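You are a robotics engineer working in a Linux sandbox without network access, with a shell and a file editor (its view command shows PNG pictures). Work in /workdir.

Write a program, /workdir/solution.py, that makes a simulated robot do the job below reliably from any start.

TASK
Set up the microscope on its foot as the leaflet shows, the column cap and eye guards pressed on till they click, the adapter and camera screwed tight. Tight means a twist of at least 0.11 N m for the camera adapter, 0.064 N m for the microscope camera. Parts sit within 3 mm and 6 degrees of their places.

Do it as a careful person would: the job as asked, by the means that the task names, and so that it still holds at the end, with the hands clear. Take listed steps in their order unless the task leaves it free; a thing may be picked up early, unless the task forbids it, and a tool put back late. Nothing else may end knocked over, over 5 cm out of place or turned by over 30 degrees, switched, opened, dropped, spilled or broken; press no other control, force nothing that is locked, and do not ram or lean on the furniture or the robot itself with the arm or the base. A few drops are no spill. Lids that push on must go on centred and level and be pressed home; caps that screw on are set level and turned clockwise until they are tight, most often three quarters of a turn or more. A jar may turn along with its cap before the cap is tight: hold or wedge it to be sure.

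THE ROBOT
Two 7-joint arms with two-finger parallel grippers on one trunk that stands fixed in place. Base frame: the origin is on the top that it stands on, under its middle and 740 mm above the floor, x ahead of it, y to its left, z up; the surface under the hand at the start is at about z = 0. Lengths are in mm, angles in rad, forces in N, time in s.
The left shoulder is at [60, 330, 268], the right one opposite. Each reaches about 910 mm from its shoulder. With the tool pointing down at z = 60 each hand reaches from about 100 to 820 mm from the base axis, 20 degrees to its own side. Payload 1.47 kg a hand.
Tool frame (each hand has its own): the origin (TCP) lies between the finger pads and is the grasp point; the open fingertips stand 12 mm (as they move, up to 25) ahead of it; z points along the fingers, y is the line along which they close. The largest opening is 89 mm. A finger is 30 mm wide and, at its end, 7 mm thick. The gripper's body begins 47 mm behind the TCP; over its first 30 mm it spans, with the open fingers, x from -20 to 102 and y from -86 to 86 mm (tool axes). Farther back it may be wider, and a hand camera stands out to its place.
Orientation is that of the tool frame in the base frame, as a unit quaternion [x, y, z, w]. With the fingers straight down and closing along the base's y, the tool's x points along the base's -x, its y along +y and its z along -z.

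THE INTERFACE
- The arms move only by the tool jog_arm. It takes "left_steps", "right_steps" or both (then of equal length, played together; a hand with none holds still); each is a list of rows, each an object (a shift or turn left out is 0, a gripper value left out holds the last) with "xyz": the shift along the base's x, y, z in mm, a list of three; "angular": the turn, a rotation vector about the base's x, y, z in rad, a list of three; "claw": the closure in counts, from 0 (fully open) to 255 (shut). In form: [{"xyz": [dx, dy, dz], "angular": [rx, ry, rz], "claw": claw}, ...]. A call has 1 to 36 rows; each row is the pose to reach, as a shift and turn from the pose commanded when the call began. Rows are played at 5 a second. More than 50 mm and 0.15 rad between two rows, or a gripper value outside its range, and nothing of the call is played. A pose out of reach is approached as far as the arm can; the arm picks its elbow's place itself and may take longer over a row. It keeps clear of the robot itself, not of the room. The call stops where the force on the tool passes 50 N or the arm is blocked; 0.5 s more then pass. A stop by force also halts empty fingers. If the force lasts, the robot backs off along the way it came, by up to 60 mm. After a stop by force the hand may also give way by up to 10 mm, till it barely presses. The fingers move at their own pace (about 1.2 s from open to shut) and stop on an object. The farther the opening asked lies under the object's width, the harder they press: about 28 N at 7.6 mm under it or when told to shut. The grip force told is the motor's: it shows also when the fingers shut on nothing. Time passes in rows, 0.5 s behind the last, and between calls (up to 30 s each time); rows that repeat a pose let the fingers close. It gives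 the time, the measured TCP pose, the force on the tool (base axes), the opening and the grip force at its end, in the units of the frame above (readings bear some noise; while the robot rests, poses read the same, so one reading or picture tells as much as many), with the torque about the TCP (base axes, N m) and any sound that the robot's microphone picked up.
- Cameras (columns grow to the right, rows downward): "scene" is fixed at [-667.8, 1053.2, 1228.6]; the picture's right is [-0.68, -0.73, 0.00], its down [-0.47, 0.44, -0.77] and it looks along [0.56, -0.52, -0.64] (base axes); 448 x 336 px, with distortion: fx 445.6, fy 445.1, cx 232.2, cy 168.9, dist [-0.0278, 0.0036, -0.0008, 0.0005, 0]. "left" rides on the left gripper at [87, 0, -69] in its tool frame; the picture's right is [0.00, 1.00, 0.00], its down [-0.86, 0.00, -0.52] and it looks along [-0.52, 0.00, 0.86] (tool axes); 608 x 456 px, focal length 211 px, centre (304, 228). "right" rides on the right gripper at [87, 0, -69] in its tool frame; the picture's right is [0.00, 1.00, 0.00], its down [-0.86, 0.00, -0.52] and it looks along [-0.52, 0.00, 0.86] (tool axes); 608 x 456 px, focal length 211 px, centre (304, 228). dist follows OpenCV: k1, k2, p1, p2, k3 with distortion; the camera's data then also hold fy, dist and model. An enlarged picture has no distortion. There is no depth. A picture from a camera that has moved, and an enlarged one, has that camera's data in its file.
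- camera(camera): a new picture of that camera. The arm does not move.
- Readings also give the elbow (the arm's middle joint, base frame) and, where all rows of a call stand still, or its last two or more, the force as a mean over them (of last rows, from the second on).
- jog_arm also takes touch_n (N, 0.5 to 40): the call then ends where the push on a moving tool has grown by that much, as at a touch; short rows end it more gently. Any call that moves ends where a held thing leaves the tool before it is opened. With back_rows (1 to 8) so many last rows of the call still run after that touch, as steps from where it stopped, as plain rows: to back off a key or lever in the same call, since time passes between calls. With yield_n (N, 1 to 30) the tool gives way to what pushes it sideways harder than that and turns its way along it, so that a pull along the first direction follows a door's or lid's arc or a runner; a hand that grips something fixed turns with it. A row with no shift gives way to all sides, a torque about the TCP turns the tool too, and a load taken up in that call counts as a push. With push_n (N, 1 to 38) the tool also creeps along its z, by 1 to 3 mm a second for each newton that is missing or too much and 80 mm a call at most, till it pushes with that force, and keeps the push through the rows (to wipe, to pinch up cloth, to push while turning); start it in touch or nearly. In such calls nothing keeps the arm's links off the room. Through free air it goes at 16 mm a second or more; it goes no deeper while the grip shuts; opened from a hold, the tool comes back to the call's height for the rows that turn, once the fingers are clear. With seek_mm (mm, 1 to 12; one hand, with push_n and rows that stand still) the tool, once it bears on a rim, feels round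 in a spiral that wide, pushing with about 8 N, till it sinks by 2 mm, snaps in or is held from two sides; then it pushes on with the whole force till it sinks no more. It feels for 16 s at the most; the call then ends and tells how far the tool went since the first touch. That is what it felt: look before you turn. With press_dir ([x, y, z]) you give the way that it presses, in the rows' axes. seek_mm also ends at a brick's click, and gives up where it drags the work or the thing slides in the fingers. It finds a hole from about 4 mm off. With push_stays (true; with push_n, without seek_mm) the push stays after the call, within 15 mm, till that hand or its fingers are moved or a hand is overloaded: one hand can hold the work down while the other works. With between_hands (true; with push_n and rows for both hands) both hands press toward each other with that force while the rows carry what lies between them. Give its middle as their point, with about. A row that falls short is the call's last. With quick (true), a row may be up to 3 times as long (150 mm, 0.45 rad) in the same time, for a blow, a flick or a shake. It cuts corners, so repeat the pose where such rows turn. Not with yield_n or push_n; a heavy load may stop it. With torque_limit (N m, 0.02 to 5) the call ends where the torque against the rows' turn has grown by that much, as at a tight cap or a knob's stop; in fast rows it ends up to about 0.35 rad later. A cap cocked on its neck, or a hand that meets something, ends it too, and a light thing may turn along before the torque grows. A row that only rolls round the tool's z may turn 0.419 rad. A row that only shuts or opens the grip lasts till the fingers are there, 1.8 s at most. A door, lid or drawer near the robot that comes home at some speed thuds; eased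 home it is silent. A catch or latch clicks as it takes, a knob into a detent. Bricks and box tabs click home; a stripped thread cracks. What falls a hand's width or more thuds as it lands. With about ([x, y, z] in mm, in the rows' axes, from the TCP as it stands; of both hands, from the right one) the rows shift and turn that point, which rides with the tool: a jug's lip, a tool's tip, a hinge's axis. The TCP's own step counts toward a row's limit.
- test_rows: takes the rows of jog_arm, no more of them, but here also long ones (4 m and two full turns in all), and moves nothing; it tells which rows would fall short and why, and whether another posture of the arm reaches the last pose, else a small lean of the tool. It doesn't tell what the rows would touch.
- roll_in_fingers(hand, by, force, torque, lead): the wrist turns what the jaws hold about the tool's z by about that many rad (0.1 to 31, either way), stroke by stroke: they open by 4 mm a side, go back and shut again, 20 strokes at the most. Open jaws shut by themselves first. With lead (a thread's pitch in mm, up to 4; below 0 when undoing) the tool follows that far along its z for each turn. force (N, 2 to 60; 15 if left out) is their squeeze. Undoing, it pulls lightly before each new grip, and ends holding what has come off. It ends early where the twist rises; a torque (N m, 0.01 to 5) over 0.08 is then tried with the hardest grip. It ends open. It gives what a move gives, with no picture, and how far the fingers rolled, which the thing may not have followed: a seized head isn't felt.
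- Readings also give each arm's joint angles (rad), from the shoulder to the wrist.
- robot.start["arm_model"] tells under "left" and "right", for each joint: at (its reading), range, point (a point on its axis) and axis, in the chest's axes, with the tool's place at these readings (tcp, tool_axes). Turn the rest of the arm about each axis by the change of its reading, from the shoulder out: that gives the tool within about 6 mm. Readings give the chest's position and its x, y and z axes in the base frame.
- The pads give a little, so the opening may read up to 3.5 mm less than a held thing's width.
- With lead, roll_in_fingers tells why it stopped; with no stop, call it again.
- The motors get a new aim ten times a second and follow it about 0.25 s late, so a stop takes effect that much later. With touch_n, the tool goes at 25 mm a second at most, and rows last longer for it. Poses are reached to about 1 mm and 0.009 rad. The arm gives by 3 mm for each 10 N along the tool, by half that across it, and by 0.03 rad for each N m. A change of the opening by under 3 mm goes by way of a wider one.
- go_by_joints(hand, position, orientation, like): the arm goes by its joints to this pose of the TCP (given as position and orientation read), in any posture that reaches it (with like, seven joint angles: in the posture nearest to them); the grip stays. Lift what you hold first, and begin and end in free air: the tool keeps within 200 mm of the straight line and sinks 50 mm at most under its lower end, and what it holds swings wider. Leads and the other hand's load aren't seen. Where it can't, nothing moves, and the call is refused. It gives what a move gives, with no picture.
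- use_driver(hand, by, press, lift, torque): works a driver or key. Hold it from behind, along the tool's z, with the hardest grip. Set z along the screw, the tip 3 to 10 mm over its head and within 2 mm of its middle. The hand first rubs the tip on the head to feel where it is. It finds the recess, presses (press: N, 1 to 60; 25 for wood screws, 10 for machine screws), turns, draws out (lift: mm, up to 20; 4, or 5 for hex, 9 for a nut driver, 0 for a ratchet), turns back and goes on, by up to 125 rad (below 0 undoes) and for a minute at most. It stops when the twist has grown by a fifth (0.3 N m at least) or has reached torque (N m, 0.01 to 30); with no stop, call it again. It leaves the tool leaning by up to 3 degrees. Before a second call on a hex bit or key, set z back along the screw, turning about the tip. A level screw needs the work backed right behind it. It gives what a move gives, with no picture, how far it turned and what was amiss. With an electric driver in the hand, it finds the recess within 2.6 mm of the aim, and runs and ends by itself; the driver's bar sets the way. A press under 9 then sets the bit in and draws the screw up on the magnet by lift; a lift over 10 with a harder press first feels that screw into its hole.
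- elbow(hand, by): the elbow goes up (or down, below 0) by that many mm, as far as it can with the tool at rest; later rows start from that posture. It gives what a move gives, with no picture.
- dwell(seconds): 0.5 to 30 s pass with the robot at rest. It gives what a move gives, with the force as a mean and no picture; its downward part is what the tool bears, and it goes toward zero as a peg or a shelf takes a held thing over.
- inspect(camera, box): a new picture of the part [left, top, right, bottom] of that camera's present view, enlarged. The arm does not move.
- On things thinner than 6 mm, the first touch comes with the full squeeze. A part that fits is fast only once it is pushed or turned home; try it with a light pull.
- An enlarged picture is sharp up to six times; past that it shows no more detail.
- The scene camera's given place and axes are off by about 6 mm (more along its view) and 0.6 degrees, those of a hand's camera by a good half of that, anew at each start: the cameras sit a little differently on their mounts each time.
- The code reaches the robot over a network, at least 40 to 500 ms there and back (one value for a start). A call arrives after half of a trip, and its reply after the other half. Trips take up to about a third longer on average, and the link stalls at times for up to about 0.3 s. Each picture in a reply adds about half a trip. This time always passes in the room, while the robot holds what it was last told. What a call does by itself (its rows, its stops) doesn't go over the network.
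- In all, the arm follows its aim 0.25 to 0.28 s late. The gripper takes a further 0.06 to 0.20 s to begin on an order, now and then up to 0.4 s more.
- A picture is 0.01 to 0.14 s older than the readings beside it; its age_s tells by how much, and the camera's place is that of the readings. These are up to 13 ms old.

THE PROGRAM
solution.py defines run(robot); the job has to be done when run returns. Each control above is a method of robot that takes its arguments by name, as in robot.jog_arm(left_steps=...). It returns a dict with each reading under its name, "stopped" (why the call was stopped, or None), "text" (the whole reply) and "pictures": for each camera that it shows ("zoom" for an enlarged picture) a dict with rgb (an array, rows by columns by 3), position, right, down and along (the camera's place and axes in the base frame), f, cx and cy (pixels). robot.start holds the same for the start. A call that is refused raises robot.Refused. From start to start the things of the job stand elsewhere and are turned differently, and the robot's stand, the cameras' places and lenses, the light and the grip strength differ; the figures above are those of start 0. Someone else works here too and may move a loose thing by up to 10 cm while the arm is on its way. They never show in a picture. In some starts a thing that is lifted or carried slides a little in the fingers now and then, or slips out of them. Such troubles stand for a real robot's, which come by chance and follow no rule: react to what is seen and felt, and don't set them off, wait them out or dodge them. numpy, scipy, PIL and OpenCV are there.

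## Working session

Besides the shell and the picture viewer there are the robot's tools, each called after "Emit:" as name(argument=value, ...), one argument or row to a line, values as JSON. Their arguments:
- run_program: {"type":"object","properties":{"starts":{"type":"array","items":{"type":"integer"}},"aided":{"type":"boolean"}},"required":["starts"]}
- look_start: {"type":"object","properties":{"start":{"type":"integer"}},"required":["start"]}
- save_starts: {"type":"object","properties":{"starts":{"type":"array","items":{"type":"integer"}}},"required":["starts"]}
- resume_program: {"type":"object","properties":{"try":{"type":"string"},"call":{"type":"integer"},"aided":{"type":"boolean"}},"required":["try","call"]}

Start 0 reads:
time: 0.0
left_position: [328.9, 373.9, 355.2]
left_orientation: [0.0, 1.0, 0.0, 0.0]
left_ft_force: [0.1, 0.5, -0.7]
left_wrist_torque: [0.0, 0.01, 0.0]
left_finger_gap: 88.8
left_grasp_force: 0.1
left_joint angles: [-0.887, -0.805, 0.438, 2.255, 0.311, 1.637, 2.59]
left_elbow: [-36.5, 174.6, 507.3]
right_position: [456.2, 77.3, 276.3]
right_orientation: [0.0, 1.0, 0.0, 0.0]
right_ft_force: [-0.1, -0.5, -0.5]
right_wrist_torque: [0.01, 0.02, 0.01]
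right_finger_gap: 88.7
right_grasp_force: 0.0
right_joint angles: [0.73, 0.318, 0.084, 1.496, -0.028, 1.328, -2.325]
right_elbow: [164.7, -232.9, 529.5]
chest position: [0.1, -0.0, 267.9]
chest axes: [[1.0, 0.0, 0.0], [0.0, 1.0, 0.0], [0.0, 0.0, 1.0]]
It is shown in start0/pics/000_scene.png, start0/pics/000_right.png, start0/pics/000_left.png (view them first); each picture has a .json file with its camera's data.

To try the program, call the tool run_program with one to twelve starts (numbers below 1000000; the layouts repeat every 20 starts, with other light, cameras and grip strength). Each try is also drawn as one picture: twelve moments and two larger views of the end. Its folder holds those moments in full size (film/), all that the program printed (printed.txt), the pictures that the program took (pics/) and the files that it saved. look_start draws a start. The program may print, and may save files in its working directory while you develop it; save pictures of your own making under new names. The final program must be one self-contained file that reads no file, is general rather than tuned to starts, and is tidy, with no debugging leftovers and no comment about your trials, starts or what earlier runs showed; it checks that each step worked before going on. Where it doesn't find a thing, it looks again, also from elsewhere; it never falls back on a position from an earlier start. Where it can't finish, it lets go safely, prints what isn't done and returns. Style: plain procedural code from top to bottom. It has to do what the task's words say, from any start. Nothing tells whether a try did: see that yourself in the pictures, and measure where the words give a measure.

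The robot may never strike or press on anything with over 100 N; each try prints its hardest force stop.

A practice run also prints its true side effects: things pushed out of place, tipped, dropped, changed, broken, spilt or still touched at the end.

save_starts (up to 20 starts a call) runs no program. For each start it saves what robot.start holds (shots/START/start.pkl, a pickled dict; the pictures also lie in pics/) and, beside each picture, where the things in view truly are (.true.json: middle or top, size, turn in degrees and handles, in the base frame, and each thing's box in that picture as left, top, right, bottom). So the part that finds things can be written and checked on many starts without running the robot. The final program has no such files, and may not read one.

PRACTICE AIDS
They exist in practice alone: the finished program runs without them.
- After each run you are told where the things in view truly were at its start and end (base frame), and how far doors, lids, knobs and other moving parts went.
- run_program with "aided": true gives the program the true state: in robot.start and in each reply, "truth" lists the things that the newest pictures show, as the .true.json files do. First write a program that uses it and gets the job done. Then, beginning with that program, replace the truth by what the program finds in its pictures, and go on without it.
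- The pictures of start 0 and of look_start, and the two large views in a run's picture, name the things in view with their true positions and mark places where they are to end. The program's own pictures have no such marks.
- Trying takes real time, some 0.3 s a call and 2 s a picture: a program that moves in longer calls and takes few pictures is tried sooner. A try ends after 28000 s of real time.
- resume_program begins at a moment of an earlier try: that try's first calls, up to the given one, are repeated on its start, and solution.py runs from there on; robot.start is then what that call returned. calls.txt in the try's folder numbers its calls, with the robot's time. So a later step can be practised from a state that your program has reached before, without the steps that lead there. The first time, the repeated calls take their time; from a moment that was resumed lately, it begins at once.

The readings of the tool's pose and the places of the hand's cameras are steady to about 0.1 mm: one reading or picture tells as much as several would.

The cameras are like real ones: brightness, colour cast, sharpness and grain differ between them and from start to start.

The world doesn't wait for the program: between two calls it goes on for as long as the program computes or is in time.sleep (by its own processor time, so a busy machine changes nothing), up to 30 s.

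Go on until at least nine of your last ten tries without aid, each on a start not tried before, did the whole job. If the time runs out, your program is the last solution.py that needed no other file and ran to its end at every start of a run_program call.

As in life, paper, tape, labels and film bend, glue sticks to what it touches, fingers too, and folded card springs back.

```bash
cd /workdir; ls -laR . | head -50; cat start0/pics/*.json; nproc; free -g; python3 -V
```

```text
.:
total 16
drwxr-xr-x  4 agent agent 4096 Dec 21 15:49 .
drwxr-xr-x 22 root  root  4096 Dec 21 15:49 ..
drwxr-xr-x  2 agent agent 4096 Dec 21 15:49 pics
drwxr-xr-x  3 agent agent 4096 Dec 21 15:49 start0

./pics:
total 8
drwxr-xr-x 2 agent agent 4096 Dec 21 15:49 .
drwxr-xr-x 4 agent agent 4096 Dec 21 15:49 ..

./start0:
total 12
drwxr-xr-x 3 agent agent 4096 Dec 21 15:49 .
drwxr-xr-x 4 agent agent 4096 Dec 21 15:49 ..
drwxr-xr-x 2 agent agent 4096 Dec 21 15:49 pics

./start0/pics:
total 944
drwxr-xr-x 2 agent agent   4096 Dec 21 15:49 .
drwxr-xr-x 3 agent agent   4096 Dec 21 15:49 ..
-rw-r--r-- 1 agent agent    190 Jan  1  1970 000_left.json
-rw-r--r-- 1 agent agent 363867 Jan  1  1970 000_left.png
-rw-r--r-- 1 agent agent    188 Jan  1  1970 000_right.json
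-rw-r--r-- 1 agent agent 365179 Jan  1  1970 000_right.png
-rw-r--r-- 1 agent agent    277 Jan  1  1970 000_scene.json
-rw-r--r-- 1 agent agent 211944 Jan  1  1970 000_scene.png
{"position": [243.1, 373.6, 424.1], "right": [0.0004, 1.0, 0.0], "down": [0.8557, -0.0004, 0.5174], "along": [0.5174, -0.0002, -0.8557], "f": 211.4, "cx": 304.0, "cy": 228.0, "age_s": 0.124}{"position": [369.9, 77.9, 344.6], "right": [0.0002, 1.0, 0.0002], "down": [0.8556, -0.0003, 0.5175], "along": [0.5175, 0.0, -0.8556], "f": 211.4, "cx": 304.0, "cy": 228.0, "age_s": 0.123}{"position": [-667.8, 1053.2, 1228.6], "right": [-0.6785, -0.7346, 0.0], "down": [-0.4716, 0.4356, -0.7667], "along": [0.5632, -0.5202, -0.642], "f": 445.6, "cx": 232.2, "cy": 168.9, "fy": 445.1, "dist": [-0.0278, 0.0036, -0.0008, 0.0005, 0], "model": "radial", "age_s": 0.126}2
               total        used        free      shared  buff/cache   available
Mem:               3           0           3           0           0           3
Swap:              0           0           0
Python 3.13.15
```

View /workdir/start0/pics/000_scene.png

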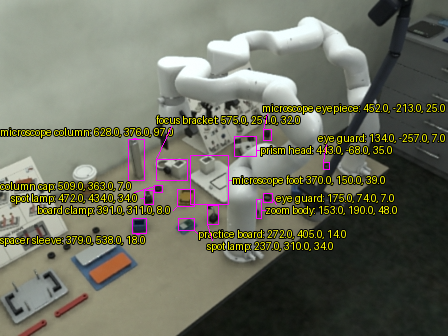

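View /workdir/start0/pics/000_right.png

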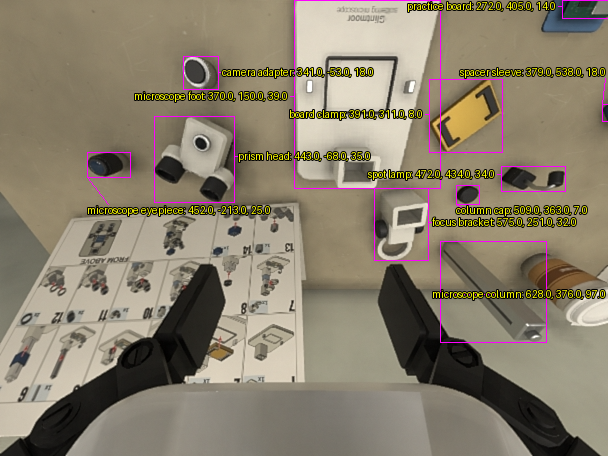

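View /workdir/start0/pics/000_left.png

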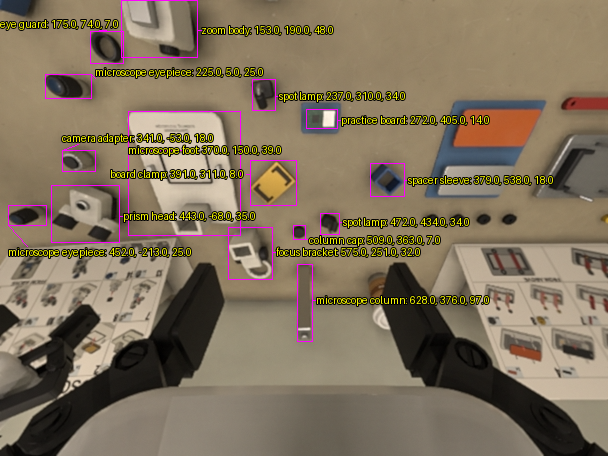

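Emit:
save_starts(
  starts=[0,1,2,3,4,5,6,7,8,9,10,11,12,13,14,15,16,17,18,19],
)

```text
shots/0: start.pkl, pics/000_scene.true.json, pics/000_right.true.json, pics/000_left.true.json
shots/1: start.pkl, pics/000_scene.true.json, pics/000_right.true.json, pics/000_left.true.json
shots/2: start.pkl, pics/000_scene.true.json, pics/000_right.true.json, pics/000_left.true.json
shots/3: start.pkl, pics/000_scene.true.json, pics/000_right.true.json, pics/000_left.true.json
shots/4: start.pkl, pics/000_scene.true.json, pics/000_right.true.json, pics/000_left.true.json
shots/5: start.pkl, pics/000_scene.true.json, pics/000_right.true.json, pics/000_left.true.json
shots/6: start.pkl, pics/000_scene.true.json, pics/000_right.true.json, pics/000_left.true.json
shots/7: start.pkl, pics/000_scene.true.json, pics/000_right.true.json, pics/000_left.true.json
shots/8: start.pkl, pics/000_scene.true.json, pics/000_right.true.json, pics/000_left.true.json
shots/9: start.pkl, pics/000_scene.true.json, pics/000_right.true.json, pics/000_left.true.json
shots/10: start.pkl, pics/000_scene.true.json, pics/000_right.true.json, pics/000_left.true.json
shots/11: start.pkl, pics/000_scene.true.json, pics/000_right.true.json, pics/000_left.true.json
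shots/12: start.pkl, pics/000_scene.true.json, pics/000_right.true.json, pics/000_left.true.json
shots/13: start.pkl, pics/000_scene.true.json, pics/000_right.true.json, pics/000_left.true.json
shots/14: start.pkl, pics/000_scene.true.json, pics/000_right.true.json, pics/000_left.true.json
shots/15: start.pkl, pics/000_scene.true.json, pics/000_right.true.json, pics/000_left.true.json
shots/16: start.pkl, pics/000_scene.true.json, pics/000_right.true.json, pics/000_left.true.json
shots/17: start.pkl, pics/000_scene.true.json, pics/000_right.true.json, pics/000_left.true.json
shots/18: start.pkl, pics/000_scene.true.json, pics/000_right.true.json, pics/000_left.true.json
shots/19: start.pkl, pics/000_scene.true.json, pics/000_right.true.json, pics/000_left.true.json
```

```bash
cd /workdir; ls shots/0/pics; cat shots/0/pics/000_scene.true.json; echo; python3 -c "
import pickle
s=pickle.load(open('shots/0/start.pkl','rb'))
for k,v in s.items():
    if k=='pictures':
        for c,p in v.items(): print(c,{a:(b.shape if hasattr(b,'shape') and b.ndim>1 else b) for a,b in p.items()})
    else: print(k,v)
"; pip list 2>/dev/null; which gcc g++ cc clang
```

```text
000_left.json
000_left.png
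000_left.true.json
000_right.json
000_right.png
000_right.true.json
000_scene.json
000_scene.png
000_scene.true.json
{"time_s": 0.0, "things": [{"name": "microscope foot", "centre": [370.0, 150.0, 39.0], "size": [164.0, 220.0, 78.0], "yaw": -90.0, "tilt": 0, "foot_top_z": [0.0, 78.0], "box": [190, 155, 228, 204]}, {"name": "board clamp", "centre": [391.0, 311.0, 8.0], "size": [80.0, 54.0, 15.0], "yaw": -48.0, "tilt": 0, "foot_top_z": [0.0, 15.0], "box": [177, 189, 194, 206]}, {"name": "practice board", "centre": [272.0, 405.0, 14.0], "size": [52.0, 30.0, 3.0], "yaw": -90.0, "tilt": 0, "foot_top_z": [12.0, 15.0], "box": [178, 218, 194, 230]}, {"name": "spot lamp", "centre": [237.0, 310.0, 34.0], "size": [40.0, 32.0, 69.0], "yaw": 9.0, "tilt": 0, "foot_top_z": [0.0, 69.0], "box": [207, 205, 218, 224]}, {"name": "spot lamp", "centre": [472.0, 434.0, 34.0], "size": [40.0, 32.0, 69.0], "yaw": 157.0, "tilt": 0, "foot_top_z": [0.0, 69.0], "box": [144, 190, 153, 204]}, {"name": "microscope column", "centre": [628.0, 376.0, 97.0], "size": [36.0, 26.0, 194.0], "yaw": 4.0, "tilt": 0, "foot_top_z": [0.0, 194.0], "box": [128, 139, 144, 180]}, {"name": "spacer sleeve", "centre": [379.0, 538.0, 18.0], "size": [47.0, 37.0, 36.0], "yaw": -127.0, "tilt": 0, "foot_top_z": [0.0, 36.0], "box": [132, 218, 146, 233]}, {"name": "focus bracket", "centre": [575.0, 251.0, 32.0], "size": [76.0, 148.0, 64.0], "yaw": 100.0, "tilt": 0, "foot_top_z": [0.0, 64.0], "box": [156, 159, 187, 180]}, {"name": "zoom body", "centre": [153.0, 190.0, 48.0], "size": [74.0, 56.0, 96.0], "yaw": 173.0, "tilt": 0, "foot_top_z": [0.0, 97.0], "box": [256, 199, 261, 218]}, {"name": "prism head", "centre": [443.0, -68.0, 35.0], "size": [100.0, 98.0, 70.0], "yaw": 63.0, "tilt": 0, "foot_top_z": [0.0, 70.0], "box": [234, 136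, 256, 156]}, {"name": "microscope eyepiece", "centre": [225.0, 5.0, 25.0], "size": [30.0, 30.0, 49.0], "yaw": -176.0, "tilt": 0, "foot_top_z": [0.0, 49.0]}, {"name": "microscope eyepiece", "centre": [452.0, -213.0, 25.0], "size": [30.0, 30.0, 49.0], "yaw": 121.0, "tilt": 0, "foot_top_z": [0.0, 49.0], "box": [263, 129, 271, 140]}, {"name": "column cap", "centre": [509.0, 363.0, 7.0], "size": [30.0, 30.0, 14.0], "yaw": -41.0, "tilt": 0, "foot_top_z": [0.0, 14.0], "box": [154, 185, 162, 192]}, {"name": "eye guard", "centre": [175.0, 74.0, 7.0], "size": [35.0, 35.0, 14.0], "yaw": 180.0, "tilt": 0, "foot_top_z": [0.0, 14.0], "box": [263, 193, 272, 202]}, {"name": "eye guard", "centre": [134.0, -257.0, 7.0], "size": [35.0, 35.0, 14.0], "yaw": -137.0, "tilt": 0, "foot_top_z": [0.0, 14.0], "box": [323, 162, 329, 169]}, {"name": "camera adapter", "centre": [341.0, -53.0, 18.0], "size": [32.0, 32.0, 35.0], "yaw": -91.0, "tilt": 0, "foot_top_z": [0.0, 35.0]}]}
stopped None
text time: 0.0
left_position: [328.9, 373.9, 355.2]
left_orientation: [0.0, 1.0, 0.0, 0.0]
left_ft_force: [0.1, 0.5, -0.7]
left_wrist_torque: [0.0, 0.01, 0.0]
left_finger_gap: 88.8
left_grasp_force: 0.1
left_joint angles: [-0.887, -0.805, 0.438, 2.255, 0.311, 1.637, 2.59]
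left_elbow: [-36.5, 174.6, 507.3]
right_position: [456.2, 77.3, 276.3]
right_orientation: [0.0, 1.0, 0.0, 0.0]
right_ft_force: [-0.1, -0.5, -0.5]
right_wrist_torque: [0.01, 0.02, 0.01]
right_finger_gap: 88.7
right_grasp_force: 0.0
right_joint angles: [0.73, 0.318, 0.084, 1.496, -0.028, 1.328, -2.325]
right_elbow: [164.7, -232.9, 529.5]
chest position: [0.1, -0.0, 267.9]
chest axes: [[1.0, 0.0, 0.0], [0.0, 1.0, 0.0], [0.0, 0.0, 1.0]]
time 0.0
left_position [328.9, 373.9, 355.2]
left_orientation [0.0, 1.0, 0.0, 0.0]
left_ft_force [0.1, 0.5, -0.7]
left_wrist_torque [0.0, 0.01, 0.0]
left_finger_gap 88.8
left_grasp_force 0.1
left_joint angles [-0.887, -0.805, 0.438, 2.255, 0.311, 1.637, 2.59]
left_elbow [-36.5, 174.6, 507.3]
right_position [456.2, 77.3, 276.3]
right_orientation [0.0, 1.0, 0.0, 0.0]
right_ft_force [-0.1, -0.5, -0.5]
right_wrist_torque [0.01, 0.02, 0.01]
right_finger_gap 88.7
right_grasp_force 0.0
right_joint angles [0.73, 0.318, 0.084, 1.496, -0.028, 1.328, -2.325]
right_elbow [164.7, -232.9, 529.5]
chest position [0.1, -0.0, 267.9]
chest axes [[1.0, 0.0, 0.0], [0.0, 1.0, 0.0], [0.0, 0.0, 1.0]]
scene {'position': array([-667.8, 1053.2, 1228.6]), 'right': array([-0.6785, -0.7346,  0.    ]), 'down': array([-0.4716,  0.4356, -0.7667]), 'along': array([ 0.5632, -0.5202, -0.642 ]), 'f': 445.6, 'cx': 232.2, 'cy': 168.9, 'fy': 445.1, 'dist': array([-0.0278,  0.0036, -0.0008,  0.0005,  0.    ]), 'model': 'radial', 'age_s': 0.126, 'rgb': (336, 448, 3)}
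right {'position': array([369.9,  77.9, 344.6]), 'right': array([2.e-04, 1.e+00, 2.e-04]), 'down': array([ 8.556e-01, -3.000e-04,  5.175e-01]), 'along': array([ 0.5175,  0.    , -0.8556]), 'f': 211.4, 'cx': 304.0, 'cy': 228.0, 'age_s': 0.123, 'rgb': (456, 608, 3)}
left {'position': array([243.1, 373.6, 424.1]), 'right': array([4.e-04, 1.e+00, 0.e+00]), 'down': array([ 8.557e-01, -4.000e-04,  5.174e-01]), 'along': array([ 5.174e-01, -2.000e-04, -8.557e-01]), 'f': 211.4, 'cx': 304.0, 'cy': 228.0, 'age_s': 0.124, 'rgb': (456, 608, 3)}
arm_model {'left': {'at': [-0.88715, -0.80425, 0.43825, 2.25531, 0.31137, 1.63764, 2.59007], 'range': [[-3.05433, 3.05433], [-2.02458, 2.05949], [-3.05433, 3.05433], [-0.05236, 3.15905], [-3.05433, 3.05433], [-1.65806, 3.10669], [-3.05433, 3.05433]], 'point': [[60.0, 330.0, 0.0], [60.0, 330.0, 0.0], [-73.3, 166.4, 203.3], [-35.2, 177.9, 237.5], [264.1, 334.1, 334.0], [264.1, 334.1, 334.0], [328.9, 373.9, 237.0]], 'axis': [[0.0, 0.0, -1.0], [-0.7753, 0.6316, 0.0], [0.455, 0.5585, -0.6936], [-0.5162, 0.8001, 0.3057], [-0.8499, -0.5227, -0.0668], [-0.5239, 0.8518, -0.0001], [0.0, 0.0001, 1.0]], 'slides': [False, False, False, False, False, False, False], 'tcp': [328.9, 373.9, 87.2], 'tool_axes': [[-1.0, 0.0, 0.0], [0.0, 1.0, -0.0001], [0.0, -0.0001, -1.0]]}, 'right': {'at': [0.73007, 0.318, 0.08447, 1.49627, -0.02723, 1.32854, -2.32478], 'range': [[-3.05433, 3.05433], [-2.02458, 2.05949], [-3.05433, 3.05433], [-0.05236, 3.15905], [-3.05433, 3.05433], [-1.65806, 3.10669], [-3.05433, 3.05433]], 'point': [[60.0, -330.0, 0.0], [60.0, -330.0, 0.0], [128.3, -268.9, 278.3], [162.3, -232.5, 262.0], [404.2, 22.0, 255.0], [404.2, 22.0, 255.0], [456.2, 77.4, 158.0]], 'axis': [[0.0, 0.0, 1.0], [-0.6669, 0.7451, 0.0], [0.233, 0.2085, 0.9499], [-0.7242, 0.6891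, 0.0264], [0.6646, 0.7076, -0.2399], [-0.7289, 0.6846, 0.0], [0.0, 0.0, -1.0]], 'slides': [False, False, False, False, False, False, False], 'tcp': [456.3, 77.4, 8.2], 'tool_axes': [[-1.0, 0.0, 0.0], [0.0, 1.0, 0.0], [0.0, 0.0, -1.0]]}}which: no gcc in (/usr/local/sbin:/usr/local/bin:/usr/sbin:/usr/bin:/sbin:/bin)
which: no g++ in (/usr/local/sbin:/usr/local/bin:/usr/sbin:/usr/bin:/sbin:/bin)
which: no cc in (/usr/local/sbin:/usr/local/bin:/usr/sbin:/usr/bin:/sbin:/bin)
which: no clang in (/usr/local/sbin:/usr/local/bin:/usr/sbin:/usr/bin:/sbin:/bin)
```

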